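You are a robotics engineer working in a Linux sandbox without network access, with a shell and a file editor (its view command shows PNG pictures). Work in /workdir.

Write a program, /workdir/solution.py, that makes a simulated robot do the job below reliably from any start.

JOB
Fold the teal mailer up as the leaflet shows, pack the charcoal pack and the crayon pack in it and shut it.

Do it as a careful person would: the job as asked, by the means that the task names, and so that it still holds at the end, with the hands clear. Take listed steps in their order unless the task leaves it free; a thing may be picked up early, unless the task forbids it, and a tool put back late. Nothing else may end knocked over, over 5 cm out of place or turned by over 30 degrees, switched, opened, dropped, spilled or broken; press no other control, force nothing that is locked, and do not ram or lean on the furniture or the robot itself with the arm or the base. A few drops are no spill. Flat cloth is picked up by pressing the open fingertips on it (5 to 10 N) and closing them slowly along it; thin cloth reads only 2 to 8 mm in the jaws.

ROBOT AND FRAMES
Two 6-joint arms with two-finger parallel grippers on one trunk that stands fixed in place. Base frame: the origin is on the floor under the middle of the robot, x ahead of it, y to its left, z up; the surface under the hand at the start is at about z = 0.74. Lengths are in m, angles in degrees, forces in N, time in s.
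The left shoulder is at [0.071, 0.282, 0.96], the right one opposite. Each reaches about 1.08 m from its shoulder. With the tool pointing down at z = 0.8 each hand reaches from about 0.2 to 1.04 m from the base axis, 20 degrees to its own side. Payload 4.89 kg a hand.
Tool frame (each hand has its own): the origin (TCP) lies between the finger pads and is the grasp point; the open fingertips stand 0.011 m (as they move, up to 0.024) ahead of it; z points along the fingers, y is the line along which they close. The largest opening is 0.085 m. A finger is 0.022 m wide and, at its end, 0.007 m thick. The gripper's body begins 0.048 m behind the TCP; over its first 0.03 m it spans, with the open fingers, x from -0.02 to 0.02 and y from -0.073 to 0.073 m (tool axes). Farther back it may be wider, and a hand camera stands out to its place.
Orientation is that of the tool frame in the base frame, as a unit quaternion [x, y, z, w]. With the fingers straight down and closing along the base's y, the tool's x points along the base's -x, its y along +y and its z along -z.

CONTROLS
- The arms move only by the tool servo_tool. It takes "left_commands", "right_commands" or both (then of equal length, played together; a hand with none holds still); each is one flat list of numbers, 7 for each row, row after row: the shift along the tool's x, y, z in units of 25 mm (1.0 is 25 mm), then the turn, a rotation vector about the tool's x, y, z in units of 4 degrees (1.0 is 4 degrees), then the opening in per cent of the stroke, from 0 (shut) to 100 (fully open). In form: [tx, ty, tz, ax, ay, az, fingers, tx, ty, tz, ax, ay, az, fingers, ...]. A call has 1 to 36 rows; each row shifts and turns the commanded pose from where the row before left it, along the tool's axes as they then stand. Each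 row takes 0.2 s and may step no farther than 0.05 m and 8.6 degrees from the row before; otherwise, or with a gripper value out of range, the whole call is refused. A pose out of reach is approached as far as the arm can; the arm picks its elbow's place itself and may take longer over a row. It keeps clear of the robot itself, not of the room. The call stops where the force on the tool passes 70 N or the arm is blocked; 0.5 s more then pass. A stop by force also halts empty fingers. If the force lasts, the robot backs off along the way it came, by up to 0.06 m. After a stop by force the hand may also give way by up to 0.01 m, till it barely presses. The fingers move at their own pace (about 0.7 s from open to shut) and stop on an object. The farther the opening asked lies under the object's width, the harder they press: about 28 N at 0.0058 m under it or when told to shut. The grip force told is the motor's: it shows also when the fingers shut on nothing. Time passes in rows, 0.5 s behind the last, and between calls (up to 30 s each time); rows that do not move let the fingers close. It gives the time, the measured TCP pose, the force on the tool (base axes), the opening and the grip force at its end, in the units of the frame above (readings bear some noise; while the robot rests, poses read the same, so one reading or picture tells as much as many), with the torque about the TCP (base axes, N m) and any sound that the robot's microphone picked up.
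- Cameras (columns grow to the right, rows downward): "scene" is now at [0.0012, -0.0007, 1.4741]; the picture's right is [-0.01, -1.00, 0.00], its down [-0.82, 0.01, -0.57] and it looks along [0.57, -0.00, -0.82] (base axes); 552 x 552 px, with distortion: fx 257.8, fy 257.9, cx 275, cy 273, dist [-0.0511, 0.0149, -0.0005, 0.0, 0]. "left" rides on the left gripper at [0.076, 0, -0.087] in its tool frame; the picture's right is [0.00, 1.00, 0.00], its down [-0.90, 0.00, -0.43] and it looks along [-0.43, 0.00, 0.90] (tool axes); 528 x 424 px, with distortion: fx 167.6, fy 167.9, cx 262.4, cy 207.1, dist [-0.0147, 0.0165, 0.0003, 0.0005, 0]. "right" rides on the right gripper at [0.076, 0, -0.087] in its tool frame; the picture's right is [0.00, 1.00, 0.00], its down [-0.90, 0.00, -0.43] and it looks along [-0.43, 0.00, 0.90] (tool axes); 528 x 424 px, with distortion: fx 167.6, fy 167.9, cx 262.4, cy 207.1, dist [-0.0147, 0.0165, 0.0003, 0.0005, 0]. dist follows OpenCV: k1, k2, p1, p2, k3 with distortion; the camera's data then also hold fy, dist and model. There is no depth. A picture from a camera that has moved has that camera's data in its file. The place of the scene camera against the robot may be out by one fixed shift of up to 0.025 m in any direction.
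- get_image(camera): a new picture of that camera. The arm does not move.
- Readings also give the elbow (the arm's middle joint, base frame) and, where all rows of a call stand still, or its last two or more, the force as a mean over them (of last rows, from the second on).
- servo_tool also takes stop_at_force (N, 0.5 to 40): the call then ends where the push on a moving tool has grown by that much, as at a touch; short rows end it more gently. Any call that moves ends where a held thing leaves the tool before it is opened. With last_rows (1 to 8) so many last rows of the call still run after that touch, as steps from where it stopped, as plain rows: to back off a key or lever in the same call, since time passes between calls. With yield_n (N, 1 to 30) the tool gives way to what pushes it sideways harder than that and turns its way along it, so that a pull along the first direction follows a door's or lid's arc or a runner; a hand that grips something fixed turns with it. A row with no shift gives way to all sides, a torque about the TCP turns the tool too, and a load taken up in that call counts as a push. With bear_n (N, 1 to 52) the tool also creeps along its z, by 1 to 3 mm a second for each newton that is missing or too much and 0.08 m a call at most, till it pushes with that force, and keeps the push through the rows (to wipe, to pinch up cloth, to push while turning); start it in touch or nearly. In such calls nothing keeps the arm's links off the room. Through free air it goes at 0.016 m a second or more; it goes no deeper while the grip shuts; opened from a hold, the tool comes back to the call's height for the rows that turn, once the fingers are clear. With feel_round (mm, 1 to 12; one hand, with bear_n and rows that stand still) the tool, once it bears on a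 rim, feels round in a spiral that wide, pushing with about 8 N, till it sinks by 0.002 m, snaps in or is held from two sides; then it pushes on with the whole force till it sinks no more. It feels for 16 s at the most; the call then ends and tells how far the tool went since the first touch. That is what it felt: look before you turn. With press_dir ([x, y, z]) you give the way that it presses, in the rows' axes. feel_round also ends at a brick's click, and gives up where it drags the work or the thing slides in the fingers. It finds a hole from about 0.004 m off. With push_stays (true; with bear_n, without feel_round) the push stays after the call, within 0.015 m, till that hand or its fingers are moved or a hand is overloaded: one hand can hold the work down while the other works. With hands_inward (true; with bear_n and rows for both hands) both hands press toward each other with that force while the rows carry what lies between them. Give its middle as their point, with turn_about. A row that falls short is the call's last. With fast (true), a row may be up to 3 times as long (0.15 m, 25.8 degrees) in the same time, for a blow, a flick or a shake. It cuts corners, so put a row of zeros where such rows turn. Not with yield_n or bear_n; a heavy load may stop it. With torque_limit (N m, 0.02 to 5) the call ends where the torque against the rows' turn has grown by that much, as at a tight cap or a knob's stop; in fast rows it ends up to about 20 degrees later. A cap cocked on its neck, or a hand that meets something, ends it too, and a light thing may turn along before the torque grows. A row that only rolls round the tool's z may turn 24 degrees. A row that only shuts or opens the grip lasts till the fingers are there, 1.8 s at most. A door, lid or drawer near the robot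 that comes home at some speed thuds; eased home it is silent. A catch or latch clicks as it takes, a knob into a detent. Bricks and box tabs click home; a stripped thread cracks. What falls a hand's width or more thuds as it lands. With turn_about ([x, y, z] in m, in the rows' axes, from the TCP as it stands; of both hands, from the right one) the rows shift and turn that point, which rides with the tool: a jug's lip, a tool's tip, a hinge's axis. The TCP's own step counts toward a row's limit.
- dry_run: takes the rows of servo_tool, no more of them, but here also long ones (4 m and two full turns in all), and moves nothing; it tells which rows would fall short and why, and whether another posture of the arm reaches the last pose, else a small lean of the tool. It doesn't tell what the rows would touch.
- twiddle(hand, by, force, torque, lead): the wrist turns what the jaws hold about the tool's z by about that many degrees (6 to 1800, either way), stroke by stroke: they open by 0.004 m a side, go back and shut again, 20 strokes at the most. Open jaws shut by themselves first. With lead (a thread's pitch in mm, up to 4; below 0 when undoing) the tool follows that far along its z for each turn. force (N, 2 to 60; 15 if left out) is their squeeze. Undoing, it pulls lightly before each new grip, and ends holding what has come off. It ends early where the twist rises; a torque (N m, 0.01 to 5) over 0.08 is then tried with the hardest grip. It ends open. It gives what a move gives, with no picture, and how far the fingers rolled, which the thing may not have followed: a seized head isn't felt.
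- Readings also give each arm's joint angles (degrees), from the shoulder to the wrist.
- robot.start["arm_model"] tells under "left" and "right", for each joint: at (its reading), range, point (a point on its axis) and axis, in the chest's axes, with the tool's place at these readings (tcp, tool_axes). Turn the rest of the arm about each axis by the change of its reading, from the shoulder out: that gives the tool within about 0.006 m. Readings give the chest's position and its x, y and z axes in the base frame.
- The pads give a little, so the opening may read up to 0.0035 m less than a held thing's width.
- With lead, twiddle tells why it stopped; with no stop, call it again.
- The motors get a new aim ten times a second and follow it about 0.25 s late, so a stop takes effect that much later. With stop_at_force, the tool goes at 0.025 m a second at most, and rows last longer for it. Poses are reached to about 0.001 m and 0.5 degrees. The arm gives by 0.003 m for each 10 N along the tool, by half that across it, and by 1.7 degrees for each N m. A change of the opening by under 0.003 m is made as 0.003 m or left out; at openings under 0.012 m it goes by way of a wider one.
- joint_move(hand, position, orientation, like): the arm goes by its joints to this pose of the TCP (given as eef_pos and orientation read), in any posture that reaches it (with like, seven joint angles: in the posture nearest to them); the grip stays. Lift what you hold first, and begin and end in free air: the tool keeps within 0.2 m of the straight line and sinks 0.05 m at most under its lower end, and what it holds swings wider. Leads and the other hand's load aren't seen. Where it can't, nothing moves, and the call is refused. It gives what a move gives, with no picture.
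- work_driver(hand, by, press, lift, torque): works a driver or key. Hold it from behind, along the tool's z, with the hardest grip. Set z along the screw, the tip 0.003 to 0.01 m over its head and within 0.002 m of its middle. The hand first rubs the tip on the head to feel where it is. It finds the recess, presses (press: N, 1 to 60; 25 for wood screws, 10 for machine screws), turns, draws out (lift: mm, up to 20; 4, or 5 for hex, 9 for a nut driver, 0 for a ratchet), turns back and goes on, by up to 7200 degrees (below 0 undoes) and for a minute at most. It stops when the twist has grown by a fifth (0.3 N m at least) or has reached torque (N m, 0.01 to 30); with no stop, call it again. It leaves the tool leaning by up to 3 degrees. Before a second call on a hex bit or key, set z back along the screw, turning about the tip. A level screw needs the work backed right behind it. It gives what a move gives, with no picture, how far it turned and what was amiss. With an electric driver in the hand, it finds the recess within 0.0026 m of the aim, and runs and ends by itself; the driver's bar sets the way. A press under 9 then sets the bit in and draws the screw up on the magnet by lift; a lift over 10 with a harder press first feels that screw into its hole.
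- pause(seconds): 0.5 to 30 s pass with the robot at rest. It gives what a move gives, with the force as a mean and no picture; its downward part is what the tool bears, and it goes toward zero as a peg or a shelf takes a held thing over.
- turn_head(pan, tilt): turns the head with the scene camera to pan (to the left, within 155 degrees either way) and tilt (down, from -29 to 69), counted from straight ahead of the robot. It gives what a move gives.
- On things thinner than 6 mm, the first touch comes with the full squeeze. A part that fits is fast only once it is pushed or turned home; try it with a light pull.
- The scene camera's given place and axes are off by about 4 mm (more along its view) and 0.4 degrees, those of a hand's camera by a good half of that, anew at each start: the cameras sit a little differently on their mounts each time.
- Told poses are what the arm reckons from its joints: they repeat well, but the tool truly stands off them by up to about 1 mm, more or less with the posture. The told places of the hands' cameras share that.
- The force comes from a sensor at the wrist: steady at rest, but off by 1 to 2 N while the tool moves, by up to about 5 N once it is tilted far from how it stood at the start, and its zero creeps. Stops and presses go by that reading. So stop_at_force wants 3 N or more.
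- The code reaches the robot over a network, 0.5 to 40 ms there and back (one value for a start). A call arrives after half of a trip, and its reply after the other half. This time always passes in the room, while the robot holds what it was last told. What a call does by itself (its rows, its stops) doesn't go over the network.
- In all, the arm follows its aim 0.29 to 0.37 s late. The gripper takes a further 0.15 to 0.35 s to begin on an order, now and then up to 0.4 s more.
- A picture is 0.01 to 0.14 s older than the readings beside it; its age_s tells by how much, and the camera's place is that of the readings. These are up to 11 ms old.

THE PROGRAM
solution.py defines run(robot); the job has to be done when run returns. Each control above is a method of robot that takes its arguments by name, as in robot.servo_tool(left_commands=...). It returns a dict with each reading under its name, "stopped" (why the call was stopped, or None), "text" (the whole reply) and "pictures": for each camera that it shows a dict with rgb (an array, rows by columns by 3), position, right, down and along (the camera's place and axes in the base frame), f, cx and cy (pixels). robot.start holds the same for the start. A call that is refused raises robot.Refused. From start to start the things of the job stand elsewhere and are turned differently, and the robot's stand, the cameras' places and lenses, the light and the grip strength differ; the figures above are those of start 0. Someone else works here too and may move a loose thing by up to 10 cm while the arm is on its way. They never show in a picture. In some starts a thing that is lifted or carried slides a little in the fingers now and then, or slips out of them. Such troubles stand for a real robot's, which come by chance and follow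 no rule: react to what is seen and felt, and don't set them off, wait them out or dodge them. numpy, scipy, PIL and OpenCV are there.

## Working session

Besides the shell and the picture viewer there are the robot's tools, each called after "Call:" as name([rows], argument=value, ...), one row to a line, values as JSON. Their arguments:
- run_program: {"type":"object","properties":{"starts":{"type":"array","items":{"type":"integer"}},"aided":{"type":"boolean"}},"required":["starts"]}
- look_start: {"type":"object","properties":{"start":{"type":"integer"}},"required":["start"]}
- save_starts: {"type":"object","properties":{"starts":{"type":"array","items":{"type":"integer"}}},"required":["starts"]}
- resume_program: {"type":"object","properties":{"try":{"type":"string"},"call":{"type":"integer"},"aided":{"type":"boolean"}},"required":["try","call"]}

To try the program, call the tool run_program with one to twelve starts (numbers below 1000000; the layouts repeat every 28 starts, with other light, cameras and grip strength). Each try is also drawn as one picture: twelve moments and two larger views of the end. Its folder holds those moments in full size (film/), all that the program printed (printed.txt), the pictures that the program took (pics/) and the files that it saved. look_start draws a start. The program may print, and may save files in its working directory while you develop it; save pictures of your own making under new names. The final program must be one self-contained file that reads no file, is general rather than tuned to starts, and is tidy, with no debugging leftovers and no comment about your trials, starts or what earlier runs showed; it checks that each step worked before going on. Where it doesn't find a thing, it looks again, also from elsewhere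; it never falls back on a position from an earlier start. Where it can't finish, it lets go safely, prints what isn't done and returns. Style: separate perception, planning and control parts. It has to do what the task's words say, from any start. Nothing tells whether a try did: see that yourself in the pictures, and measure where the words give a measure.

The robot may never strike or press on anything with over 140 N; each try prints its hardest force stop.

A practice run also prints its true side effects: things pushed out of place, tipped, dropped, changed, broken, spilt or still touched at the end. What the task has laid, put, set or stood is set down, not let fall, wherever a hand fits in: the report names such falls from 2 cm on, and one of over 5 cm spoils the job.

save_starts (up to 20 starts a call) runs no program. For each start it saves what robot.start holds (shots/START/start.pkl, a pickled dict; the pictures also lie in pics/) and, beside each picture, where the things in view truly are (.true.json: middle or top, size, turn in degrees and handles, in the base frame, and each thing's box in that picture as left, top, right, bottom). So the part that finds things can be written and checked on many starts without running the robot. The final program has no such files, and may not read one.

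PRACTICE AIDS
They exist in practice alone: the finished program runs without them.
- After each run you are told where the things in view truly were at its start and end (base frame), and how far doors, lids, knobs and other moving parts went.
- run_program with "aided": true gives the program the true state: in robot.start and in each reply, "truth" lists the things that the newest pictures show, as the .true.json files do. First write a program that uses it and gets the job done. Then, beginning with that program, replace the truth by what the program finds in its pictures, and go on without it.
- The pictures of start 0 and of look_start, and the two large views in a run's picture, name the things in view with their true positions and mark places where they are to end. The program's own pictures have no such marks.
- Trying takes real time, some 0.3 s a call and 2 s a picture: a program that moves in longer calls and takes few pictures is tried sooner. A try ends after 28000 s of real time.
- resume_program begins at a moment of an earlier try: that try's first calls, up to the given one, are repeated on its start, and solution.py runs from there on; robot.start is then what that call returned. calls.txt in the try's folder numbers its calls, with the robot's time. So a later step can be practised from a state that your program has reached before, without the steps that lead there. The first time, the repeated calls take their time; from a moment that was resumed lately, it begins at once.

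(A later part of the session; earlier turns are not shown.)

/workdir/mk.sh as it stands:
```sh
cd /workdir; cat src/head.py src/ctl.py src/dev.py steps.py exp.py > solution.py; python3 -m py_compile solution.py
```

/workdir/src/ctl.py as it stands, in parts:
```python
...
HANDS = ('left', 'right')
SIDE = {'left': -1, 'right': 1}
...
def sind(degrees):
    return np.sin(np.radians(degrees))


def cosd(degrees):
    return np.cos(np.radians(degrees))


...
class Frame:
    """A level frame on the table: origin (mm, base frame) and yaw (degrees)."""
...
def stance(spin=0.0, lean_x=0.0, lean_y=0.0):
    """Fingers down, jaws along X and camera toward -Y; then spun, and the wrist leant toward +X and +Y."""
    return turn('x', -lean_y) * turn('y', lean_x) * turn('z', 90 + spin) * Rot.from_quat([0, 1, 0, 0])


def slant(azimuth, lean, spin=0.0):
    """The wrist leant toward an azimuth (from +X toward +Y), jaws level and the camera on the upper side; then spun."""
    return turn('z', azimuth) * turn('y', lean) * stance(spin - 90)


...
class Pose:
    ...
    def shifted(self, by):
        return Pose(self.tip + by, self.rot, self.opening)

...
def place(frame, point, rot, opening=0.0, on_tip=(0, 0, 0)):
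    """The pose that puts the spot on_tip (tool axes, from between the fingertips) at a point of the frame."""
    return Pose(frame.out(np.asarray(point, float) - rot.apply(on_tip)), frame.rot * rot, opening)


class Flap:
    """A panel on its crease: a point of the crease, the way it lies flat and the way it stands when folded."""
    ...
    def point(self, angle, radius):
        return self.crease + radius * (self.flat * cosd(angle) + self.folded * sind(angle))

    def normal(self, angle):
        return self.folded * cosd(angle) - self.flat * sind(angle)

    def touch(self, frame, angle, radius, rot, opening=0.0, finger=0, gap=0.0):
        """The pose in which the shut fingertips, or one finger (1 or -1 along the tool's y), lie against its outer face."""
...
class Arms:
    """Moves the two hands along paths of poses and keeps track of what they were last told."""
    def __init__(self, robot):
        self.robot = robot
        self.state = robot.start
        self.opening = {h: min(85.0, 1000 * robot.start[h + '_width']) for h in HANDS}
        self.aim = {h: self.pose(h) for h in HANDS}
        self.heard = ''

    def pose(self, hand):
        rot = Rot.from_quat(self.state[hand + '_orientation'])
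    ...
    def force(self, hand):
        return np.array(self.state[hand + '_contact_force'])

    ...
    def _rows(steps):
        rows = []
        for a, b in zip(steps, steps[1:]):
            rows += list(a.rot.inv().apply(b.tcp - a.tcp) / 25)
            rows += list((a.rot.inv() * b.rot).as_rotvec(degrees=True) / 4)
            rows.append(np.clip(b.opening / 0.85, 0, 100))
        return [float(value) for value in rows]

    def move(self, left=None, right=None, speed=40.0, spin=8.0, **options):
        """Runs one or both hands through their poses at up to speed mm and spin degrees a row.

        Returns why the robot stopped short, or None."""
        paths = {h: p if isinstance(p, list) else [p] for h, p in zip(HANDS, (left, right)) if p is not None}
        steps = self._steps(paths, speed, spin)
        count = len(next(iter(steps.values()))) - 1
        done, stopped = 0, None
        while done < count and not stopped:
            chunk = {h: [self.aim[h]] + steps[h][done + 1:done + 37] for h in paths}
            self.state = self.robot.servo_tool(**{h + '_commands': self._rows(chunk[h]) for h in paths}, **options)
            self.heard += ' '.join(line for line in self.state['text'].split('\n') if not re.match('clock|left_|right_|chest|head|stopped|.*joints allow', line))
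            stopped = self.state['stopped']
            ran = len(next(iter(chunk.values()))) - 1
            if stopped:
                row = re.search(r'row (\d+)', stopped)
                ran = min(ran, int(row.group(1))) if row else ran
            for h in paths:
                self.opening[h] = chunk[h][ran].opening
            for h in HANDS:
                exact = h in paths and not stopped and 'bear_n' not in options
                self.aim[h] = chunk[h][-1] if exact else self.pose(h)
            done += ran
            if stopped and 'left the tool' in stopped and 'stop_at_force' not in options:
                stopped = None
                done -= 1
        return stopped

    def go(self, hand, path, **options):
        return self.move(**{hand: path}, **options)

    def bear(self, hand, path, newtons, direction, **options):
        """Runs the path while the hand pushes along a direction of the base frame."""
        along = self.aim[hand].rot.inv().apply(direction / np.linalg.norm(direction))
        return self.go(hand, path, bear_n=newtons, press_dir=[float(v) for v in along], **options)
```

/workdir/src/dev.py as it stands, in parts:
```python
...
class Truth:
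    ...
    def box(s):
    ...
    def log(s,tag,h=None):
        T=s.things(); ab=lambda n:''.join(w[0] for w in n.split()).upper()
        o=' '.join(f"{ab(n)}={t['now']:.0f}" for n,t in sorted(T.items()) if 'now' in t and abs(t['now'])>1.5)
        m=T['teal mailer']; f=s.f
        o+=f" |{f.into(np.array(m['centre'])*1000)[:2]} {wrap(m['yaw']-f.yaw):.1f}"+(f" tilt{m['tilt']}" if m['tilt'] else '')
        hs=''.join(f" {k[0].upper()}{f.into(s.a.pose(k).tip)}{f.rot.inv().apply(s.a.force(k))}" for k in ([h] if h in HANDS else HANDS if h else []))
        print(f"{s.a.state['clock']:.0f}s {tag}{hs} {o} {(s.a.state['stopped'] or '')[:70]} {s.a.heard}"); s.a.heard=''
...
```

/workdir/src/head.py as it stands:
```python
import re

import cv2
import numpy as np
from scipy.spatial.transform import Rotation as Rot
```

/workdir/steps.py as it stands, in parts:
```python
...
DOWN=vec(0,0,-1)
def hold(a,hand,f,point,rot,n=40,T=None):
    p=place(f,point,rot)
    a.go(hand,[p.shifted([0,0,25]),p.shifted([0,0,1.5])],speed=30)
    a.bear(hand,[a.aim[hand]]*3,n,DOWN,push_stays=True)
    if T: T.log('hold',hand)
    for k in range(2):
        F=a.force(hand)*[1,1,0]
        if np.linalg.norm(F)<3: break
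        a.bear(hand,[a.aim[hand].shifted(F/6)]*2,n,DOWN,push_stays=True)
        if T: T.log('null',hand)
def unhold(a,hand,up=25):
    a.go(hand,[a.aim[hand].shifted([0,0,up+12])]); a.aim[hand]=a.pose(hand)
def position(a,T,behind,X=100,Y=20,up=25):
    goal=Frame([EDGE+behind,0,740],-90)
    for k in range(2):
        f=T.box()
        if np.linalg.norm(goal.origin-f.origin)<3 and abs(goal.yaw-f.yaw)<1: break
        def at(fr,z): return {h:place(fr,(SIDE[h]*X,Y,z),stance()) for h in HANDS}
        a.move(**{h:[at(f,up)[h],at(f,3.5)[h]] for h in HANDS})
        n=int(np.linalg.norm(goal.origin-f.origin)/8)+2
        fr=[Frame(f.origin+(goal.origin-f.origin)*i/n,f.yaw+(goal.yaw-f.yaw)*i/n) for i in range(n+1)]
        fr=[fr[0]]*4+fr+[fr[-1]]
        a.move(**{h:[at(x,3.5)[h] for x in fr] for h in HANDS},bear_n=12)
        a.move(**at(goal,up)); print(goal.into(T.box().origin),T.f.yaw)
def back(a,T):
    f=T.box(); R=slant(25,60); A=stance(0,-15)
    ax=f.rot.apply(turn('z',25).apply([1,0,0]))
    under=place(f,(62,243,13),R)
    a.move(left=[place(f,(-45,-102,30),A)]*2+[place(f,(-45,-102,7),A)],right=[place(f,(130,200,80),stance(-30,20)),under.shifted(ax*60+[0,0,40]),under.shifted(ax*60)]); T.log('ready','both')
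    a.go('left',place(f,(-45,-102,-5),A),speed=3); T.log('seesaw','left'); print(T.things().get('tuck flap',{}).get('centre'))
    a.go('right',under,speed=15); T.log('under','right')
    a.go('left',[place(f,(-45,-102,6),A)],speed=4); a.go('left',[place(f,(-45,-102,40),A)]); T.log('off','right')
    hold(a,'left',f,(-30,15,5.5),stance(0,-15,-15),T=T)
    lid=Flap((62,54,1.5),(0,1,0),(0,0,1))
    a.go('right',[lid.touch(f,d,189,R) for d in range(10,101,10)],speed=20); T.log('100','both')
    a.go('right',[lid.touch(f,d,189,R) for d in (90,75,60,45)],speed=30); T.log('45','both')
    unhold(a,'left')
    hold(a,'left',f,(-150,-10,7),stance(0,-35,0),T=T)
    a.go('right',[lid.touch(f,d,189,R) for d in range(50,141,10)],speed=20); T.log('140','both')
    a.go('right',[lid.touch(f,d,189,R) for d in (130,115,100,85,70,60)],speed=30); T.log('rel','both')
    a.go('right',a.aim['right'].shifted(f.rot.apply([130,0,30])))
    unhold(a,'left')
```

Call:
run_program(starts=[0], aided=true)

```text
start 0: the program ran to its end; ended at 52 s after 26 calls; force stops 0; side effects: none; picture: runs/019_start0/film.png
truly, at the start (base frame, m): teal mailer middle [0.58, -0.016, 0.741], turned -84.0 degrees; charcoal pack middle [0.652, 0.329, 0.748], turned 64.0 degrees; teal mailer inside top [0.584, -0.016, 0.743], turned -84.0 degrees; crayon pack middle [0.484, -0.329, 0.748], turned 147.0 degrees; teal mailer right inner wall middle [0.602, -0.219, 0.741], turned to 0.0 degrees (shut 90.0, open 0.0); teal mailer right wall top middle [0.598, -0.185, 0.741], turned to 0.0 degrees (shut 90.0, open 0.0); teal mailer right front ear middle [0.51, -0.148, 0.741], turned to -0.0 degrees (shut 90.0, open 0.0); teal mailer right outer wall middle [0.595, -0.15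, 0.741], turned to -0.0 degrees (shut 90.0, open 0.0); teal mailer left inner wall middle [0.559, 0.187, 0.741], turned to 0.0 degrees (shut 90.0, open 0.0); teal mailer left lid wing middle [0.737, 0.116, 0.741], turned to 0.0 degrees (shut 90.0, open 0.0); teal mailer left back ear middle [0.651, 0.116, 0.741], turned to 0.0 degrees (shut 90.0, open 0.0); teal mailer left wall top middle [0.563, 0.153, 0.741], turned to 0.0 degrees (shut 90.0, open 0.0); teal mailer right back ear middle [0.677, -0.13, 0.741], turned to 0.0 degrees (shut 90.0, open 0.0); teal mailer left outer wall middle [0.566, 0.118, 0.741], turned to -0.0 degrees (shut 90.0, open 0.0); teal mailer front wall middle [0.496, -0.025, 0.741], turned to 0.0 degrees (shut 90.0, open 0.0); teal mailer right lid wing middle [0.761, -0.113, 0.741], turned to 0.0 degrees (shut 90.0, open 0.0)
truly, at the end (base frame, m): teal mailer middle [0.445, 0.002, 0.741], turned -89.0 degrees; charcoal pack middle [0.652, 0.329, 0.748], turned 64.0 degrees; teal mailer inside top [0.449, 0.002, 0.743], turned -89.0 degrees; crayon pack middle [0.484, -0.329, 0.748], turned 147.0 degrees; teal mailer left wall top middle [0.443, 0.172, 0.742], turned to 1.2 degrees (shut 90.0, open 0.0); teal mailer left outer wall middle [0.443, 0.137, 0.742], turned to 0.0 degrees (shut 90.0, open 0.0); teal mailer left inner wall middle [0.443, 0.206, 0.742], turned to -0.0 degrees (shut 90.0, open 0.0); teal mailer left back ear middle [0.511, 0.126, 0.768], turned to -0.1 degrees (shut 90.0, open 0.0); teal mailer left front ear middle [0.359, 0.125, 0.741], turned to 0.0 degrees (shut 90.0, open 0.0); teal mailer left lid wing middle [0.55, 0.118, 0.845], turned to 0.0 degrees (shut 90.0, open 0.0); teal mailer right lid wing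 middle [0.552, -0.112, 0.845], turned to 0.0 degrees (shut 90.0, open 0.0); teal mailer back wall middle [0.513, 0.002, 0.77], turned to 62.7 degrees (shut 90.0, open 0.0); teal mailer front wall middle [0.359, 0.001, 0.741], turned to -1.5 degrees (shut 90.0, open 0.0); teal mailer lid middle [0.551, 0.003, 0.845], turned to 1.1 degrees (shut 90.0, open 0.0); teal mailer tuck flap middle [0.586, 0.003, 0.917], turned to 1.5 degrees (shut 90.0, open 0.0); teal mailer right back ear middle [0.514, -0.121, 0.768], turned to -0.0 degrees (shut 90.0, open 0.0)
truly, parts that move: teal mailer right inner wall turns from 90 (shut) to 0 (open) degrees: 0 at the start, 0 to 0 on the way, 0 at the end; teal mailer right wall top turns from 90 (shut) to 0 (open) degrees: 0 at the start, 0 to 0 on the way, 0 at the end; teal mailer right front ear turns from 90 (shut) to 0 (open) degrees: -0 at the start, -0 to -0 on the way, 0 at the end; teal mailer right outer wall turns from 90 (shut) to 0 (open) degrees: -0 at the start, -0 to -0 on the way, 0 at the end; teal mailer left inner wall turns from 90 (shut) to 0 (open) degrees: 0 at the start, 0 to 0 on the way, -0 at the end; teal mailer left lid wing turns from 90 (shut) to 0 (open) degrees: 0 at the start, 0 to 0.1 on the way, 0 at the end; teal mailer left back ear turns from 90 (shut) to 0 (open) degrees: 0 at the start, -0.1 to 0.1 on the way, -0.1 at the end; teal mailer left wall top turns from 90 (shut) to 0 (open) degrees: 0 at the start, 0 to 1.8 on the way, 1.2 at the end
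[0.4 7.  0. ] -89.5
[0. 1. 0.] -90.0
17s ready L[ -45.2 -104.7    3.7][-1.  -0.2  1. ] R[115.5 265.4   8.8][-3.6 -4.1 15.2]  |[0. 0.] 0.0  
19s seesaw L[ -45.3 -105.    -7.9][-1.1 -0.5  2.6] FW=-3 |[-0. -2.] 0.0 tilt13  
[0.688, 0.001, 0.806]
20s under R[ 62.6 243.6   8.7][-1.8 -0.5  4.3] FW=-3 |[-0. -2.] 0.0 tilt13  
22s off R[ 62.4 243.7   8.8][-2.7 -0.9  2.7]  |[-0. -1.] 0.0 tilt7  
25s hold L[-30.8  15.5   5.5][-3.7 -5.9 34.6] BW=7 L=5 |[-1. -1.] 1.0  
27s null L[-30.8  15.4   5.5][-4.2 -4.7 39.9] BW=7 L=5 |[-1. -1.] 1.0  
28s null L[-30.8  15.4   5.6][-1.3 -1.6 38.9] BW=7 L=5 |[-1. -1.] 1.0  
32s 100 L[-30.8  15.4   5.6][-1.6 -3.4 38.6] R[ 62.   30.7 189.4][-3.5  2.6  2.2] BW=92 L=11 TF=4 |[-1. -1.] 1.0  
34s 45 L[-30.8  15.5   5.6][-2.2 -1.6 39.2] R[ 62.2 197.8 125.1][-2.9 -1.4  2.8] BW=45 TF=2 |[-1. -1.] 1.0  
39s hold L[-150.2   -9.3    3.9][-1.3 -5.9 35. ] BW=45 |[-1. -2.] 1.0  
40s null L[-150.2   -9.4    3.8][-0.5 -3.7 41.3] BW=45 LWT=2 |[-1. -2.] 1.0  
41s null L[-150.2   -9.3    3.8][-0.6 -1.3 40.6] BW=45 LWT=2 |[-1. -2.] 1.0  
45s 140 L[-150.2   -9.3    3.8][-0.1 -1.  40.7] R[ 61.9 -82.6 132.9][-3.3  0.   3.7] LWT=2 L=7 |[-1. -2.] 1.0  
48s rel L[-150.2   -9.3    3.8][-0.3 -0.9 40.2] R[ 61.8 160.8 158.9][-3.  -1.2  3.2] BW=63 LWT=2 |[-1. -2.] 0.0
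```

```bash
cd /workdir; python3 - <<'E'
s=open('src/ctl.py').read()
s=s.replace("""        self.heard = ''

    def pose""","""        self.pressed = set()
        self.heard = ''

    def pose""")
s=s.replace("""            for h in HANDS:
                exact = h in paths and not stopped and 'bear_n' not in options
                self.aim[h] = chunk[h][-1] if exact else self.pose(h)
""","""            for h in HANDS:
                self.aim[h] = self.pose(h)
            for h in paths:
                if 'bear_n' in options:
                    self.pressed.add(h)
                elif h in self.pressed:
                    self.pressed.remove(h)
                elif not stopped:
                    lag = np.linalg.norm(self.aim[h].tip - chunk[h][-1].tip)
                    if lag < 2 + 0.4 * np.linalg.norm(self.force(h)):
                        self.aim[h] = chunk[h][-1]
                    else:
                        self.heard += f' SHORT {h} {lag:.0f}'
""")
open('src/ctl.py','w').write(s)
s=open('steps.py').read()
s=s.replace("""    for k in range(2):
        F=a.force(hand)*[1,1,0]
        if np.linalg.norm(F)<3: break
        a.bear(hand,[a.aim[hand].shifted(F/6)]*2,n,DOWN,push_stays=True)""","""    F=a.force(hand)*[1,1,0]
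    if np.linalg.norm(F)>4:
        a.bear(hand,[a.aim[hand].shifted(F/3.3)]*2,n,DOWN,push_stays=True)""")
s=s.replace("a.go(hand,[a.aim[hand].shifted([0,0,up+12])]); a.aim[hand]=a.pose(hand)","a.go(hand,[a.aim[hand].shifted([0,0,up+12])])")
s=s.replace("""T.log('140','both')
""","""T.log('140','both')
    a.go('right',[lid.touch(f,d,189,R) for d in (145,145,145)],speed=20); T.log('145','both')
    a.go('right',[lid.touch(f,d,189,R) for d in (150,150,150)],speed=20); T.log('150','both')
""")
s+='''
def front(a,T):
    f=T.box(); X=70
    R=stance(0,0,-25); e=lambda y,z:place(f,(X,y,z),R,0,(-11,0,0))
    A=stance(0,-20,0)
    a.move(left=[place(f,(-150,-10,90),A),place(f,(-40,16,60),A)],right=[place(f,(230,0,150),stance(-30,20)),e(-135,30)])
    hold(a,'left',f,(-40,16,5.5),A); T.log('hold','left')
    wall=Flap((X,-54,1.5),(0,-1,0),(0,0,1))
    w=lambda d:wall.touch(f,d,48,stance(0,0,np.interp(d,[80,130],[-25,0])))
    def ramp(d,back): return e(-54-63*cosd(d)+back*sind(25),63*sind(d)-back*cosd(25))
    a.go('right',[e(-130,-35),ramp(0,40)],speed=25); T.log('under','right')
    a.go('right',[ramp(0,30),ramp(15,25),ramp(30,20),ramp(45,15)],speed=8); T.log('45','right')
    a.go('right',[w(d) for d in (62,75,90,105,120,135,138,138)],speed=10); T.log('135','right')
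    a.go('right',[w(d) for d in (120,100,80,60)],speed=20); T.log('rel','right')
    a.go('right',[w(d) for d in (75,90,105,120,135,138)+(138,)*20],speed=10); T.log('135','right')
    a.go('right',[w(d) for d in (120,100,80,60)]+[w(60).shifted([0,0,60])],speed=20); T.log('rel','right')
def ears(a,T,hand,walls=(71,63)):
    f=T.f; s=SIDE[hand]; R=slant(90-90*s,45)
    for e,th in zip((-1,1),walls):
        wall=Flap((s*100,e*54,1.5),(0,e,0),(0,0,1))
        ear=Flap(wall.point(th,22),(s,0,0),wall.normal(th))
        t=lambda d,**k:ear.touch(f,d,32,R,**k)
        p=t(0,gap=10); out=f.rot.apply([s,0,0])
        a.go(hand,[p.shifted(out*45+[0,0,70]),p.shifted(out*45),p]); T.log('at',hand)
        a.go(hand,[t(d) for d in (0,15,30,45)],speed=9); T.log('45',hand)
        a.go(hand,[t(d) for d in (60,75,90,105,120,135,145,145)],speed=9); T.log('145',hand)
        a.go(hand,[t(d) for d in (125,105,85,70)]+[t(70).shifted(out*45)],speed=20); T.log('rel',hand)
'''
open('steps.py','w').write(s)
E
cat > exp.py <<'E'
def run(robot):
    a=Arms(robot); T=Truth(a); f=T.box()
    position(a,T,55)
    back(a,T)
    front(a,T)
    ears(a,T,'right')
    unhold(a,'left',90)
    f=T.box()
    a.move(left=place(f,(-200,-60,110),slant(180,30)),right=[place(f,(170,0,120),stance(0,20)),place(f,(40,0,90),stance(0,20))])
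    hold(a,'right',f,(40,0,5.5),stance(0,20)); T.log('hold','right')
    ears(a,T,'left')
    unhold(a,'right',90)
E
bash mk.sh
```

```text
(no output)
```

Call:
run_program(starts=[0], aided=true)

```text
start 0: the program ran to its end; ended at 130 s after 58 calls; force stops 0; side effects: none; picture: runs/020_start0/film.png
truly, at the start (base frame, m): teal mailer middle [0.58, -0.016, 0.741], turned -84.0 degrees; charcoal pack middle [0.652, 0.329, 0.748], turned 64.0 degrees; teal mailer inside top [0.584, -0.016, 0.743], turned -84.0 degrees; crayon pack middle [0.484, -0.329, 0.748], turned 147.0 degrees; teal mailer right inner wall middle [0.602, -0.219, 0.741], turned to 0.0 degrees (shut 90.0, open 0.0); teal mailer right wall top middle [0.598, -0.185, 0.741], turned to 0.0 degrees (shut 90.0, open 0.0); teal mailer right front ear middle [0.51, -0.148, 0.741], turned to -0.0 degrees (shut 90.0, open 0.0); teal mailer right outer wall middle [0.595, -0.15, 0.741], turned to -0.0 degrees (shut 90.0, open 0.0); teal mailer left inner wall middle [0.559, 0.187, 0.741], turned to 0.0 degrees (shut 90.0, open 0.0); teal mailer left lid wing middle [0.737, 0.116, 0.741], turned to 0.0 degrees (shut 90.0, open 0.0); teal mailer left back ear middle [0.651, 0.116, 0.741], turned to 0.0 degrees (shut 90.0, open 0.0); teal mailer left wall top middle [0.563, 0.153, 0.741], turned to 0.0 degrees (shut 90.0, open 0.0); teal mailer right back ear middle [0.677, -0.13, 0.741], turned to 0.0 degrees (shut 90.0, open 0.0); teal mailer left outer wall middle [0.566, 0.118, 0.741], turned to -0.0 degrees (shut 90.0, open 0.0); teal mailer front wall middle [0.496, -0.025, 0.741], turned to 0.0 degrees (shut 90.0, open 0.0); teal mailer right lid wing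 middle [0.761, -0.113, 0.741], turned to 0.0 degrees (shut 90.0, open 0.0)
truly, at the end (base frame, m): teal mailer middle [0.455, 0.002, 0.741], turned -90.0 degrees; charcoal pack middle [0.652, 0.329, 0.748], turned 64.0 degrees; teal mailer inside top [0.459, 0.002, 0.743], turned -90.0 degrees; crayon pack middle [0.484, -0.329, 0.748], turned 147.0 degrees; teal mailer left inner wall middle [0.454, 0.206, 0.742], turned to -0.0 degrees (shut 90.0, open 0.0); teal mailer left wall top middle [0.454, 0.172, 0.742], turned to 1.1 degrees (shut 90.0, open 0.0); teal mailer left outer wall middle [0.454, 0.137, 0.742], turned to 0.0 degrees (shut 90.0, open 0.0); teal mailer left back ear middle [0.496, 0.111, 0.777], turned to 67.0 degrees (shut 90.0, open 0.0); teal mailer lid middle [0.542, 0.002, 0.852], turned to 1.0 degrees (shut 90.0, open 0.0); teal mailer right front ear middle [0.414, -0.105, 0.777], turned to 73.3 degrees (shut 90.0, open 0.0); teal mailer left front ear middle [0.412, 0.109, 0.777], turned to 72.5 degrees (shut 90.0, open 0.0); teal mailer right back ear middle [0.498, -0.107, 0.777], turned to 66.5 degrees (shut 90.0, open 0.0); teal mailer front wall middle [0.391, 0.001, 0.771], turned to 71.0 degrees (shut 90.0, open 0.0); teal mailer right lid wing middle [0.54, -0.113, 0.853], turned to 7.0 degrees (shut 90.0, open 0.0); teal mailer left lid wing middle [0.541, 0.118, 0.853], turned to 0.9 degrees (shut 90.0, open 0.0); teal mailer back wall middle [0.519, 0.002, 0.772], turned to 73.1 degrees (shut 90.0, open 0.0)
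truly, parts that move: teal mailer right inner wall turns from 90 (shut) to 0 (open) degrees: 0 at the start, 0 to 0 on the way, -0 at the end; teal mailer right wall top turns from 90 (shut) to 0 (open) degrees: 0 at the start, 0 to 0 on the way, -0 at the end; teal mailer right front ear turns from 90 (shut) to 0 (open) degrees: -0 at the start, -2 to 144.3 on the way, 73.3 at the end; teal mailer right outer wall turns from 90 (shut) to 0 (open) degrees: -0 at the start, -0 to 0.1 on the way, 0.1 at the end; teal mailer left inner wall turns from 90 (shut) to 0 (open) degrees: 0 at the start, 0 to 0 on the way, -0 at the end; teal mailer left lid wing turns from 90 (shut) to 0 (open) degrees: 0 at the start, 0 to 9.9 on the way, 0.9 at the end; teal mailer left back ear turns from 90 (shut) to 0 (open) degrees: 0 at the start, -5.3 to 131.4 on the way, 67 at the end; teal mailer left wall top turns from 90 (shut) to 0 (open) degrees: 0 at the start, 0 to 1.8 on the way, 1.1 at the end
16 |[-2. -2.] 1.0  
49s rel L[-149.6  -10.1    3.8][-0.4 -3.5 40.9] R[ 62.6 160.6 158.2][-2.7 -1.   2.8] BW=73 LWT=2 L=3 |[-2. -2.] 1.0  
60s hold L[-39.8  16.6   2.7][-1.1 -1.5 37.7] BW=73 L=3 |[-0.3  0. ] 0.5  
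62s under R[  70.  -142.2  -16.3][ 0.7 -0.5  1.5] BW=73 L=3 |[-0.3  0. ] 0.5  right hand out of reach, approached as far as the arm can: row 3 (row 3: the arm would meet the robot's body; short by 0.022 m and 0.0 degrees) SHORT right 40
65s 45 R[  70.2 -103.4   25.7][ 1.3 -3.7 -2.1] BW=73 FW=44 L=3 |[-0.3  0. ] 0.5  
68s 135 R[ 69.9 -25.8  40.4][-0.4 -4.8  2.7] BW=73 FW=136 LFE=-2 L=3 RFE=-2 |[-0.3  0. ] 0.5  
70s rel R[ 70.4 -89.1  37.8][ 0.6 -0.7  1.5] BW=73 FW=69 L=3 |[-0.3  0. ] 0.5  
77s 135 R[ 70.  -25.3  41. ][-0.4 -4.2  1.7] BW=73 FW=135 LFE=-2 L=3 RFE=-2 |[-0.3  0. ] 0.5  
80s rel R[ 70.2 -88.8  96.8][ 0.7 -0.5  1.4] BW=73 FW=78 L=3 |[-0.3  0. ] 0.5  
84s at R[131.8 -81.1  16.1][-2.1 -1.1  3.8] BW=73 FW=78 L=3 |[-0.3  0. ] 0.5  
86s 45 R[132.2 -49.3  26.4][-2.1 -2.8  2.9] BW=73 FW=84 L=3 RFE=31 |[-0.3  0. ] 0.5  
89s 145 R[ 79.4 -36.8  30.7][-1.7 -0.5  3.9] BW=73 FW=73 L=3 RFE=144 |[-0.3  0. ] 0.5  
91s rel R[166.9 -36.2  31.3][-2.5 -1.   3.5] BW=73 FW=70 L=3 RFE=74 |[-0.3  0. ] 0.5  
93s at R[131.6  83.   12. ][-2.3 -0.8  3.4] BW=73 FW=70 L=3 |[-0.3  0. ] 0.5  
95s 45 R[132.2  53.1  27.2][-1.9  0.2  2.2] BW=79 FW=70 L=3 RBE=33 RFE=74 |[-0.3  0. ] 0.5  
98s 145 R[80.3 41.6 32.3][ 6.4 -0.8  1.5] BW=73 FW=70 RBE=131 RFE=74 RLW=23 |[-2.3  5. ] 3.5  
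100s rel R[166.7  41.7  32.7][-2.7 -0.8  3.6] BW=73 FW=70 RBE=66 RFE=74 RLW=7 |[-2.3  5. ] 3.5  
109s hold R[39.9  0.1  2.4][ 1.4 -2.5 38.2] BW=73 FW=70 RBE=66 RFE=74 RLW=7 |[ 0.2 -0.3] 0.3  
112s at L[-132.1  -79.9   15.9][-2.8 -0.8  0.1] BW=73 FW=70 LFE=4 RBE=66 RFE=74 RLW=7 |[ 0.2 -0.3] 0.3  
114s 45 L[-132.5  -48.4   26.8][-2.2 -1.9  0.1] BW=73 FW=81 LFE=36 RBE=66 RFE=73 |[ 0.2 -0.3] 0.3  
117s 145 L[-79.5 -35.3  31.6][-3.   0.2  0.9] BW=73 FW=74 LFE=142 RBE=66 RFE=73 |[0.3 0.7] 0.3  
119s rel L[-167.2  -35.8   31.3][-1.6  0.5  0.8] BW=73 FW=71 LFE=73 RBE=66 RFE=73 |[0.3 0.7] 0.3  
121s at L[-132.4   83.5   12.4][-1.9 -0.3  0.4] BW=73 FW=71 RBE=66 RFE=73 |[0.3 0.7] 0.3  
123s 45 L[-132.9   53.7   27.9][-2.4  1.5 -0.6] BW=79 FW=71 LBE=31 LFE=73 RBE=66 RFE=73 |[0.3 0.7] 0.3  
126s 145 L[-82.7  43.3  33.5][-14.4  -0.2  -1.6] BW=77 FW=71 LBE=131 LFE=72 LLW=10 RBE=66 RFE=73 |[2.6 5.5] -3.7  
128s rel L[-167.8   42.3   33.3][-1.5 -0.7  0.5] BW=73 FW=71 LBE=67 LFE=72 RBE=66 RFE=73 |[2.6 5.5] -3.7
```

```bash
cd /workdir; head -20 runs/020_start0/printed.txt; tail -8 runs/020_start0/calls.txt
```

```text
[0. 9. 0.] -90.0
[0. 2. 0.] -90.0
17s ready L[ -45.4 -101.7    6.6][-0.8  0.   0.3] R[115.7 268.5  11.5][-2.7 -0.8  3.2]  |[0. 0.] 0.0  
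19s seesaw L[ -45.5 -101.6   -5.1][-0.8 -0.3  2.4] FW=-3 |[-0. -1.] 0.0 tilt10  
[0.693, 0.001, 0.794]
20s under R[ 62.5 242.6  13.1][-2.7 -1.1  2.6] FW=-3 |[-0. -1.] 0.0 tilt10  
22s off R[ 62.7 242.7  13.2][-2.7 -1.1  2.7] FW=-2 |[-1. -2.] 1.0 tilt7  
26s hold L[-29.9  15.1   5.2][-3.6 -6.4 34.3] BW=8 L=6 |[-1. -1.] 1.0  
27s null L[-29.9  15.1   5.3][-1.  -2.6 38.1] BW=8 L=6 |[-1. -1.] 1.0  
31s 100 L[-30.   15.1   5.3][-2.6 -4.8 40.8] R[ 61.7  30.2 188.9][-3.1  3.5  3.5] BW=91 L=12 TF=5 |[-1. -1.] 1.0  
34s 45 L[-30.   15.2   5.3][-1.1 -2.4 41.3] R[ 61.8 197.8 124.8][-3.2 -0.9  3. ] BW=45 TF=2 |[-1. -1.] 1.0  
38s hold L[-149.6  -10.2    3.9][-1.6 -5.1 32.8] BW=44 |[-2. -2.] 1.0  
39s null L[-149.6  -10.3    3.8][-0.8 -3.8 38.5] BW=44 LWT=2 |[-2. -2.] 1.0  
43s 140 L[-149.6  -10.2    3.8][-0.6 -4.1 41.4] R[ 62.3 -83.  131.1][-3.4  0.1  3.8] LWT=2 L=7 |[-2. -2.] 1.0  
44s 145 L[-149.6  -10.2    3.8][-0.6 -4.2 41.6] R[ 62.4 -93.4 119.6][-3.5 -0.2  3.7] LBE=-2 LWT=2 L=12 |[-2. -2.] 1.0  
46s 150 L[-149.6  -10.2    3.8][-0.6 -3.6 41.5] R[  61.9 -103.   106. ][-3.9  0.1  4.3] LBE=-5 LWT=2 L=16 |[-2. -2.] 1.0  
49s rel L[-149.6  -10.1    3.8][-0.4 -3.5 40.9] R[ 62.6 160.6 158.2][-2.7 -1.   2.8] BW=73 LWT=2 L=3 |[-2. -2.] 1.0  
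60s hold L[-39.8  16.6   2.7][-1.1 -1.5 37.7] BW=73 L=3 |[-0.3  0. ] 0.5  
62s under R[  70.  -142.2  -16.3][ 0.7 -0.5  1.5] BW=73 L=3 |[-0.3  0. ] 0.5  right hand out of reach, approached as far as the arm can: row 3 (row 3: the arm would meet the robot's body; short by 0.022 m and 0.0 degrees) SHORT right 40
65s 45 R[  70.2 -103.4   25.7][ 1.3 -3.7 -2.1] BW=73 FW=44 L=3 |[-0.3  0. ] 0.5  
51 113.7 s servo_tool
52 116.8 s servo_tool
53 118.9 s servo_tool
54 121.2 s servo_tool
55 123.2 s servo_tool
56 126.3 s servo_tool
57 128.4 s servo_tool
58 129.7 s servo_tool
```

View /workdir/runs/020_start0/film.png

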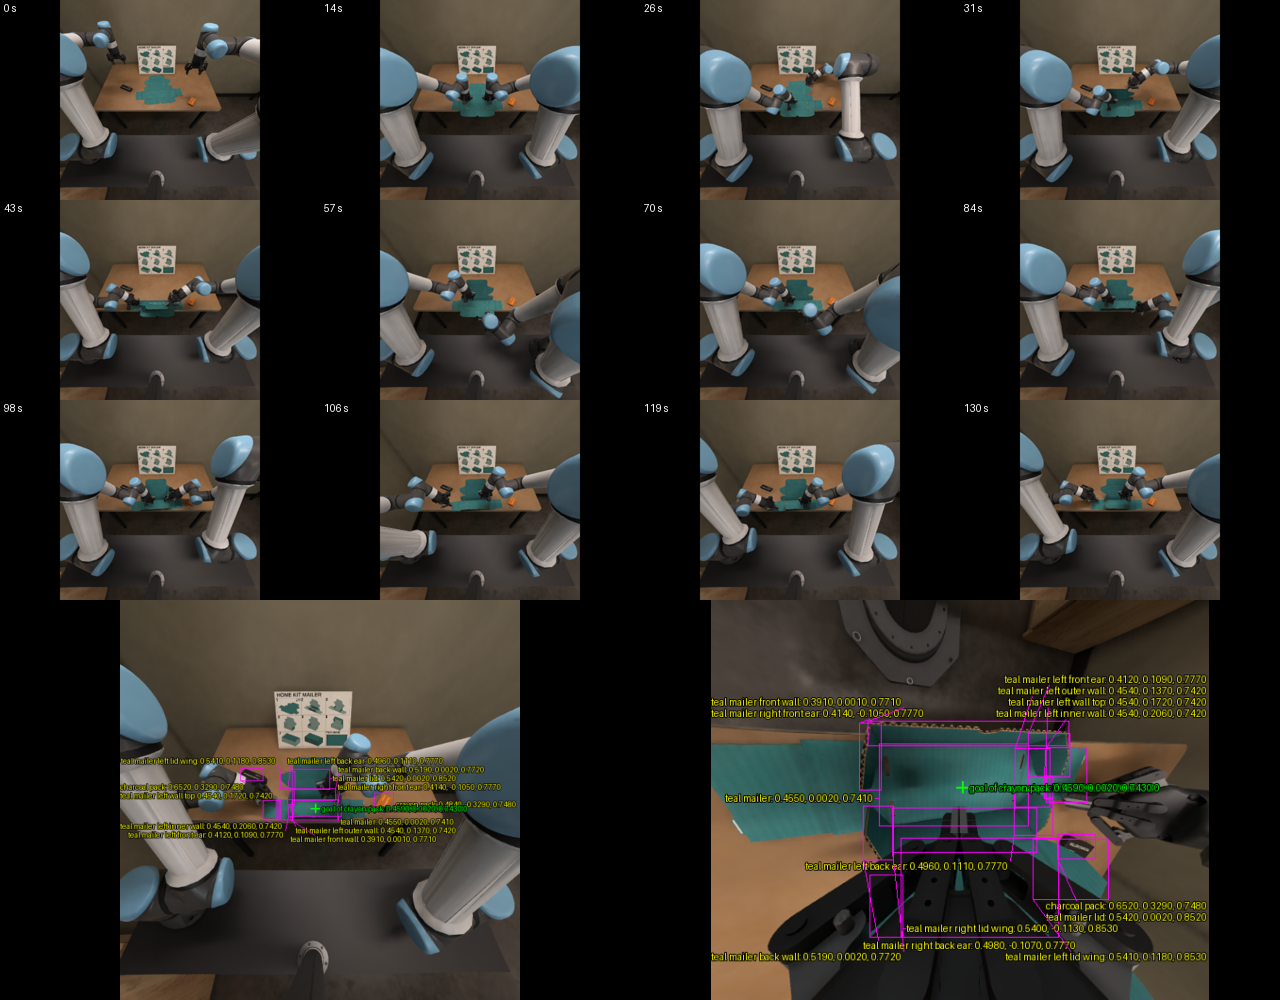

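```bash
cd /workdir; python3 - <<'E'
s=open('steps.py').read()
s=s.replace("def position(a,T,behind,X=100,Y=20,up=25):","def position(a,T,behind,X=100,Y=20,up=25,spin=0):")
s=s.replace("place(fr,(SIDE[h]*X,Y,z),stance())","place(fr,(SIDE[h]*X,Y,z),stance(SIDE[h]*spin))")
s=s.replace("R=slant(90-90*s,45)","R=stance(0,s*45)")
s+='''
def side_lift(a,T,hand):
    f=T.f; s=SIDE[hand]; R=stance(0,0,-28)
    chain=Flap((s*103.3,-50,0),(s,0,0),(0,0,1))
    def ramp(d,back,out=0): return place(f,chain.point(d,105)+[0,back*sind(28)-out,-back*cosd(28)],R,0,(-11,0,0))
    a.go(hand,[ramp(0,-60,5),ramp(0,-10,14),ramp(0,26,14)],speed=25); T.log('under',hand)
    a.go(hand,[ramp(0,26),ramp(15,26),ramp(30,26),ramp(45,26),ramp(45,26)],speed=9); T.log('45',hand)
    a.go(hand,[ramp(30,26),ramp(15,26),ramp(15,26,30)],speed=20); T.log('rel',hand)
def side_roll(a,T,hand):
    f=T.f; s=SIDE[hand]
    chain=Flap((s*103.3,0,1.5),(s,0,0),(0,0,1))
    c=lambda d,r=122,**k:chain.touch(f,d,r,stance(0,s*np.interp(d,[30,100],[45,15])),**k)
    out=f.rot.apply([s,0,0]); p=place(f,(s*222,0,9),stance(0,s*45))
    a.go(hand,[place(f,(s*260,-70,25),stance(0,s*20,-10)),p.shifted(out*40+[0,0,10]),p.shifted(out*30),p],speed=25); T.log('under',hand)
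    a.go(hand,[c(d) for d in (20,30,45,60,75,90)],speed=15); T.log('90',hand)
    inner=Flap((s*96,0,67),(s,0,0),(0,0,1))
    for d,r,lean,op in ((100,52,15,0),(115,52,12,0),(130,50,10,20),(150,48,5,45),(170,46,0,65),(190,44,0,70)):
        a.go(hand,[inner.touch(f,d,r,stance(0,s*lean),op,s)]*2,speed=8); T.log(d,hand)
E
python3 - <<'E'
exec(open('/workdir/src/head.py').read()+open('/workdir/src/ctl.py').read())
print(stance(0).apply(np.eye(3)).round(2))
E
cat > exp.py <<'E'
def run(robot):
    a=Arms(robot); T=Truth(a); f=T.box()
    a.move(left=place(f,(-170,0,110),stance(-90)),right=place(f,(170,0,110),stance(90)))
    position(a,T,22,X=155,Y=15,up=25,spin=90)
    f=T.box()
    a.move(left=[place(f,(-170,0,110),stance(-60)),place(f,(-50,12,100),stance(0,-15))],right=[place(f,(200,0,110),stance(60)),place(f,(210,-80,80),stance(0,0,-20))])
    hold(a,'left',f,(-50,12,5.5),stance(0,-15),T=T)
    side_lift(a,T,'right')
    side_roll(a,T,'right')
E
bash mk.sh
```

```text
[[-0. -1.  0.]
 [-1.  0.  0.]
 [ 0.  0. -1.]]  File "<stdin>", line 5
    s+='''
       ^
SyntaxError: unterminated triple-quoted string literal (detected at line 22)
```

```bash
cd /workdir; sed -i 's/def position(a,T,behind,X=100,Y=20,up=25):/def position(a,T,behind,X=100,Y=20,up=25,spin=0):/; s/place(fr,(SIDE\[h\]\*X,Y,z),stance())/place(fr,(SIDE[h]*X,Y,z),stance(SIDE[h]*spin))/; s/R=slant(90-90\*s,45)/R=stance(0,s*45)/' steps.py
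cat >> steps.py <<'E'
def side_lift(a,T,hand):
    f=T.f; s=SIDE[hand]; R=stance(0,0,-28)
    chain=Flap((s*103.3,-50,0),(s,0,0),(0,0,1))
    def ramp(d,back,out=0): return place(f,chain.point(d,105)+[0,back*sind(28)-out,-back*cosd(28)],R,0,(-11,0,0))
    a.go(hand,[ramp(0,-40,5),ramp(0,-10,14),ramp(0,26,14)],speed=25); T.log('under',hand)
    a.go(hand,[ramp(0,26),ramp(15,26),ramp(30,26),ramp(45,26),ramp(45,26)],speed=9); T.log('45',hand)
    a.go(hand,[ramp(30,26),ramp(15,26),ramp(15,26,30)],speed=20); T.log('rel',hand)
def side_roll(a,T,hand):
    f=T.f; s=SIDE[hand]
    chain=Flap((s*103.3,0,1.5),(s,0,0),(0,0,1))
    c=lambda d,r=122,**k:chain.touch(f,d,r,stance(0,s*np.interp(d,[30,100],[45,15])),**k)
    out=f.rot.apply([s,0,0]); p=place(f,(s*222,0,9),stance(0,s*45))
    a.go(hand,[place(f,(s*260,-70,25),stance(0,s*20,-10)),p.shifted(out*40+[0,0,10]),p.shifted(out*30),p],speed=25); T.log('under',hand)
    a.go(hand,[c(d) for d in (20,30,45,60,75,90)],speed=15); T.log('90',hand)
    inner=Flap((s*96,0,67),(s,0,0),(0,0,1))
    for d,r,lean,op in ((100,52,15,0),(115,52,12,0),(130,50,10,20),(150,48,5,45),(170,46,0,65),(190,44,0,70)):
        a.go(hand,[inner.touch(f,d,r,stance(0,s*lean),op,s)]*2,speed=8); T.log(d,hand)
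E
bash mk.sh
```

```text
(no output)
```

Call:
resume_program(try="020_start0", call=58, aided=true)

```text
start 0: the program ran to its end; ended at 171 s after 22 calls; force stops 0; side effects: home box is still touched; picture: runs/021_start0/film.png
truly, at the start (base frame, m): teal mailer middle [0.58, -0.016, 0.741], turned -84.0 degrees; charcoal pack middle [0.652, 0.329, 0.748], turned 64.0 degrees; teal mailer inside top [0.584, -0.016, 0.743], turned -84.0 degrees; crayon pack middle [0.484, -0.329, 0.748], turned 147.0 degrees; teal mailer right inner wall middle [0.602, -0.219, 0.741], turned to 0.0 degrees (shut 90.0, open 0.0); teal mailer right wall top middle [0.598, -0.185, 0.741], turned to 0.0 degrees (shut 90.0, open 0.0); teal mailer right front ear middle [0.51, -0.148, 0.741], turned to -0.0 degrees (shut 90.0, open 0.0); teal mailer right outer wall middle [0.595, -0.15, 0.741], turned to -0.0 degrees (shut 90.0, open 0.0); teal mailer left inner wall middle [0.559, 0.187, 0.741], turned to 0.0 degrees (shut 90.0, open 0.0); teal mailer left lid wing middle [0.737, 0.116, 0.741], turned to 0.0 degrees (shut 90.0, open 0.0); teal mailer left back ear middle [0.651, 0.116, 0.741], turned to 0.0 degrees (shut 90.0, open 0.0); teal mailer left wall top middle [0.563, 0.153, 0.741], turned to 0.0 degrees (shut 90.0, open 0.0); teal mailer right back ear middle [0.677, -0.13, 0.741], turned to 0.0 degrees (shut 90.0, open 0.0); teal mailer left outer wall middle [0.566, 0.118, 0.741], turned to -0.0 degrees (shut 90.0, open 0.0); teal mailer front wall middle [0.496, -0.025, 0.741], turned to 0.0 degrees (shut 90.0, open 0.0); teal mailer right lid wing middle [0.761, -0.113, 0.741], turned to 0.0 degrees (shut 90.0, open 0.0)
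truly, at the end (base frame, m): teal mailer middle [0.458, 0.0, 0.741], turned -91.0 degrees; charcoal pack middle [0.652, 0.329, 0.748], turned 64.0 degrees; teal mailer inside top [0.462, 0.0, 0.743], turned -91.0 degrees; crayon pack middle [0.484, -0.329, 0.748], turned 147.0 degrees; teal mailer right front ear middle [0.414, -0.106, 0.777], turned to 73.2 degrees (shut 90.0, open 0.0); teal mailer left back ear middle [0.501, 0.109, 0.777], turned to 67.0 degrees (shut 90.0, open 0.0); teal mailer right back ear middle [0.499, -0.11, 0.777], turned to 66.4 degrees (shut 90.0, open 0.0); teal mailer left front ear middle [0.416, 0.108, 0.777], turned to 72.5 degrees (shut 90.0, open 0.0); teal mailer back wall middle [0.521, 0.0, 0.772], turned to 71.9 degrees (shut 90.0, open 0.0); teal mailer left outer wall middle [0.459, 0.135, 0.742], turned to 0.1 degrees (shut 90.0, open 0.0); teal mailer right outer wall middle [0.456, -0.135, 0.742], turned to 0.1 degrees (shut 90.0, open 0.0); teal mailer front wall middle [0.393, 0.001, 0.771], turned to 71.0 degrees (shut 90.0, open 0.0); teal mailer right lid wing middle [0.543, -0.116, 0.853], turned to 7.0 degrees (shut 90.0, open 0.0); teal mailer right wall top middle [0.456, -0.17, 0.742], turned to -0.0 degrees (shut 90.0, open 0.0); teal mailer left wall top middle [0.459, 0.17, 0.742], turned to 1.0 degrees (shut 90.0, open 0.0); teal mailer left lid wing middle [0.548, 0.114, 0.852], turned to 0.9 degrees (shut 90.0, open 0.0)
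truly, parts that move: teal mailer right inner wall turns from 90 (shut) to 0 (open) degrees: 0 at the start, 0 to 0 on the way, -0 at the end; teal mailer right wall top turns from 90 (shut) to 0 (open) degrees: 0 at the start, 0 to 0 on the way, -0 at the end; teal mailer right front ear turns from 90 (shut) to 0 (open) degrees: -0 at the start, -2 to 144.3 on the way, 73.2 at the end; teal mailer right outer wall turns from 90 (shut) to 0 (open) degrees: -0 at the start, -0 to 0.1 on the way, 0.1 at the end; teal mailer left inner wall turns from 90 (shut) to 0 (open) degrees: 0 at the start, 0 to 0 on the way, -0 at the end; teal mailer left lid wing turns from 90 (shut) to 0 (open) degrees: 0 at the start, 0 to 9.9 on the way, 0.9 at the end; teal mailer left back ear turns from 90 (shut) to 0 (open) degrees: 0 at the start, -5.3 to 131.4 on the way, 67 at the end; teal mailer left wall top turns from 90 (shut) to 0 (open) degrees: 0 at the start, 0 to 1.8 on the way, 1 at the end
ed as far as the arm can: row 1 (row 1: joint 6 at its end (1 is at the shoulder); short by 0.004 m and 7.0 degrees) SHORT left 64 SHORT right 107left hand out of reach, approached as far as the arm can: row 1 (row 1: joint 6 at its end (1 is at the shoulder); short by 0.004 m and 7.0 degrees)left hand out of reach, approached as far as the arm can: row 1 (row 1: joint 6 at its end (1 is at the shoulder); short by 0.005 m and 8.0 degrees)left hand out of reach, approached as far as the arm can: row 1 (row 1: joint 6 at its end (1 is at the shoulder); short by 0.004 m and 7.0 degrees) SHORT left 63 SHORT right 86left hand out of reach, approached as far as the arm can: row 1 (row 1: joint 6 at its end (1 is at the shoulder); short by 0.004 m and 7.0 degrees)left hand out of reach, approached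 as far as the arm can: row 1 (row 1: joint 6 at its end (1 is at the shoulder); short by 0.006 m and 8.0 degrees)left hand out of reach, approached as far as the arm can: row 1 (row 1: joint 6 at its end (1 is at the shoulder); short by 0.004 m and 8.0 degrees) SHORT left 131 SHORT right 120
147s null L[-50.   12.2   2.9][-1.4 -2.8 37.6] BW=72 FW=71 LBE=67 LFE=72 RBE=66 RFE=73 RLW=7 |[2. 3.] -1.0  
151s under R[207.8 -69.2 -25. ][ -0.2 -23.9  12.8] BW=72 FW=71 LBE=67 LFE=72 RFE=73 |[2. 3.] -1.0  
154s 45 R[177.2 -47.7  46.3][ 1.1 -0.4  1.5] BW=72 FW=71 LBE=67 LFE=72 RBE=66 RFE=73 |[2. 3.] -1.0  
156s rel R[204.1 -76.8  -0.9][ 0.6 -0.3  1.6] BW=72 FW=71 LBE=67 LFE=72 RFE=73 |[2. 3.] -1.0  
157s under R[223.4 -74.5   8.6][-0.1 -0.9  1.9] BW=72 FW=71 LBE=67 LFE=72 RFE=73 |[2. 3.] -1.0  right hand out of reach, approached as far as the arm can: row 2 (row 2: the arm would meet the robot's body; short by 0.01 m and 4.0 degrees) SHORT right 75
162s 90 R[111.4   0.4 123.2][-1.2 -0.2  1.6] BW=72 FW=71 LBE=67 LFE=72 RBE=66 RFE=73 RLW=7 |[2. 3.] -1.0  
163s 100 R[ 94.8  -0.2 117.9][-0.7  0.   1.6] BW=72 FW=71 LBE=67 LFE=72 RBE=66 RFE=73 RLW=7 |[2. 3.] -1.0  
165s 115 R[ 81.1   0.  115. ][-0.4 -0.2  1. ] BW=72 FW=71 LBE=67 LFE=72 RBE=66 RFE=73 RLW=7 |[2. 3.] -1.0  
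166s 130 R[ 80.2   0.5 105.3][-0.3 -0.2  1.1] BW=72 FW=71 LBE=67 LFE=72 RBE=66 RFE=73 RLW=7 |[2. 3.] -1.0  
168s 150 R[81.6  0.2 91.6][-0.6  0.1  0.8] BW=72 FW=71 LBE=67 LFE=72 RBE=66 RFE=73 RLW=7 |[2. 3.] -1.0  
169s 170 R[87.3 -0.2 77.1][-0.2  0.2  0. ] BW=72 FW=71 LBE=67 LFE=72 RBE=66 RFE=73 RLW=7 |[2. 3.] -1.0  
171s 190 R[90.9  0.1 61.6][-0.2  0.3  0.4] BW=72 FW=71 LBE=67 LFE=72 RBE=66 RFE=73 RLW=7 |[2. 3.] -1.0
```

```bash
cd /workdir; cut -c1-900 runs/021_start0/printed.txt | head -5
```

```text
[-2. 42.  0.] -90.0
[-2. 42.  0.] -90.0
146s hold L[-50.   12.2   2.9][-4.3 -6.9 32.8] BW=72 FW=71 LBE=67 LFE=72 RBE=66 RFE=73 RLW=7 |[2. 3.] -1.0  left hand out of reach, approached as far as the arm can: row 10 (row 10: joint 6 at its end (1 is at the shoulder); short by 0.003 m and 5.0 degrees) SHORT left 48 SHORT right 77left hand out of reach, approached as far as the arm can: row 1 (row 1: joint 6 at its end (1 is at the shoulder); short by 0.004 m and 7.0 degrees) SHORT left 64 SHORT right 107left hand out of reach, approached as far as the arm can: row 1 (row 1: joint 6 at its end (1 is at the shoulder); short by 0.004 m and 7.0 degrees)left hand out of reach, approached as far as the arm can: row 1 (row 1: joint 6 at its end (1 is at the shoulder); short by 0.005 m and 8.0 degrees)left hand out of reach, approached as far as the arm can: row 1 (row 1: joint 6 at its end (1 is at the shoulder); short by 0.004 m and 7.0
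147s null L[-50.   12.2   2.9][-1.4 -2.8 37.6] BW=72 FW=71 LBE=67 LFE=72 RBE=66 RFE=73 RLW=7 |[2. 3.] -1.0  
151s under R[207.8 -69.2 -25. ][ -0.2 -23.9  12.8] BW=72 FW=71 LBE=67 LFE=72 RFE=73 |[2. 3.] -1.0  
```

```bash
cd /workdir; cat > exp.py <<'E'
def run(robot):
    a=Arms(robot); f=Frame([0,0,740],-90)
    a.move(right=place(f,(150,400,80),stance()),left=place(f,(-300,500,200),stance()))
    for X in (70,205):
      for lx in (0,20,35):
        o=[]
        for ly in (-15,-20,-25,-30):
            best=None
            for x in (360,345,330,315,300,285,270):
                p=place(f,(X,x,-30),stance(0,lx,ly))
                r=robot.dry_run(right_commands=a._rows([a.aim['right'],p]))
                if 'short' in r['text'] and 'body' in r['text'] or 'out of reach' in r['text']: last=r['text']; break
                best=x
            o.append(best)
        print(X,lx,o)
    print(last); print(r['text'])
E
bash mk.sh
```

```text
(no output)
```

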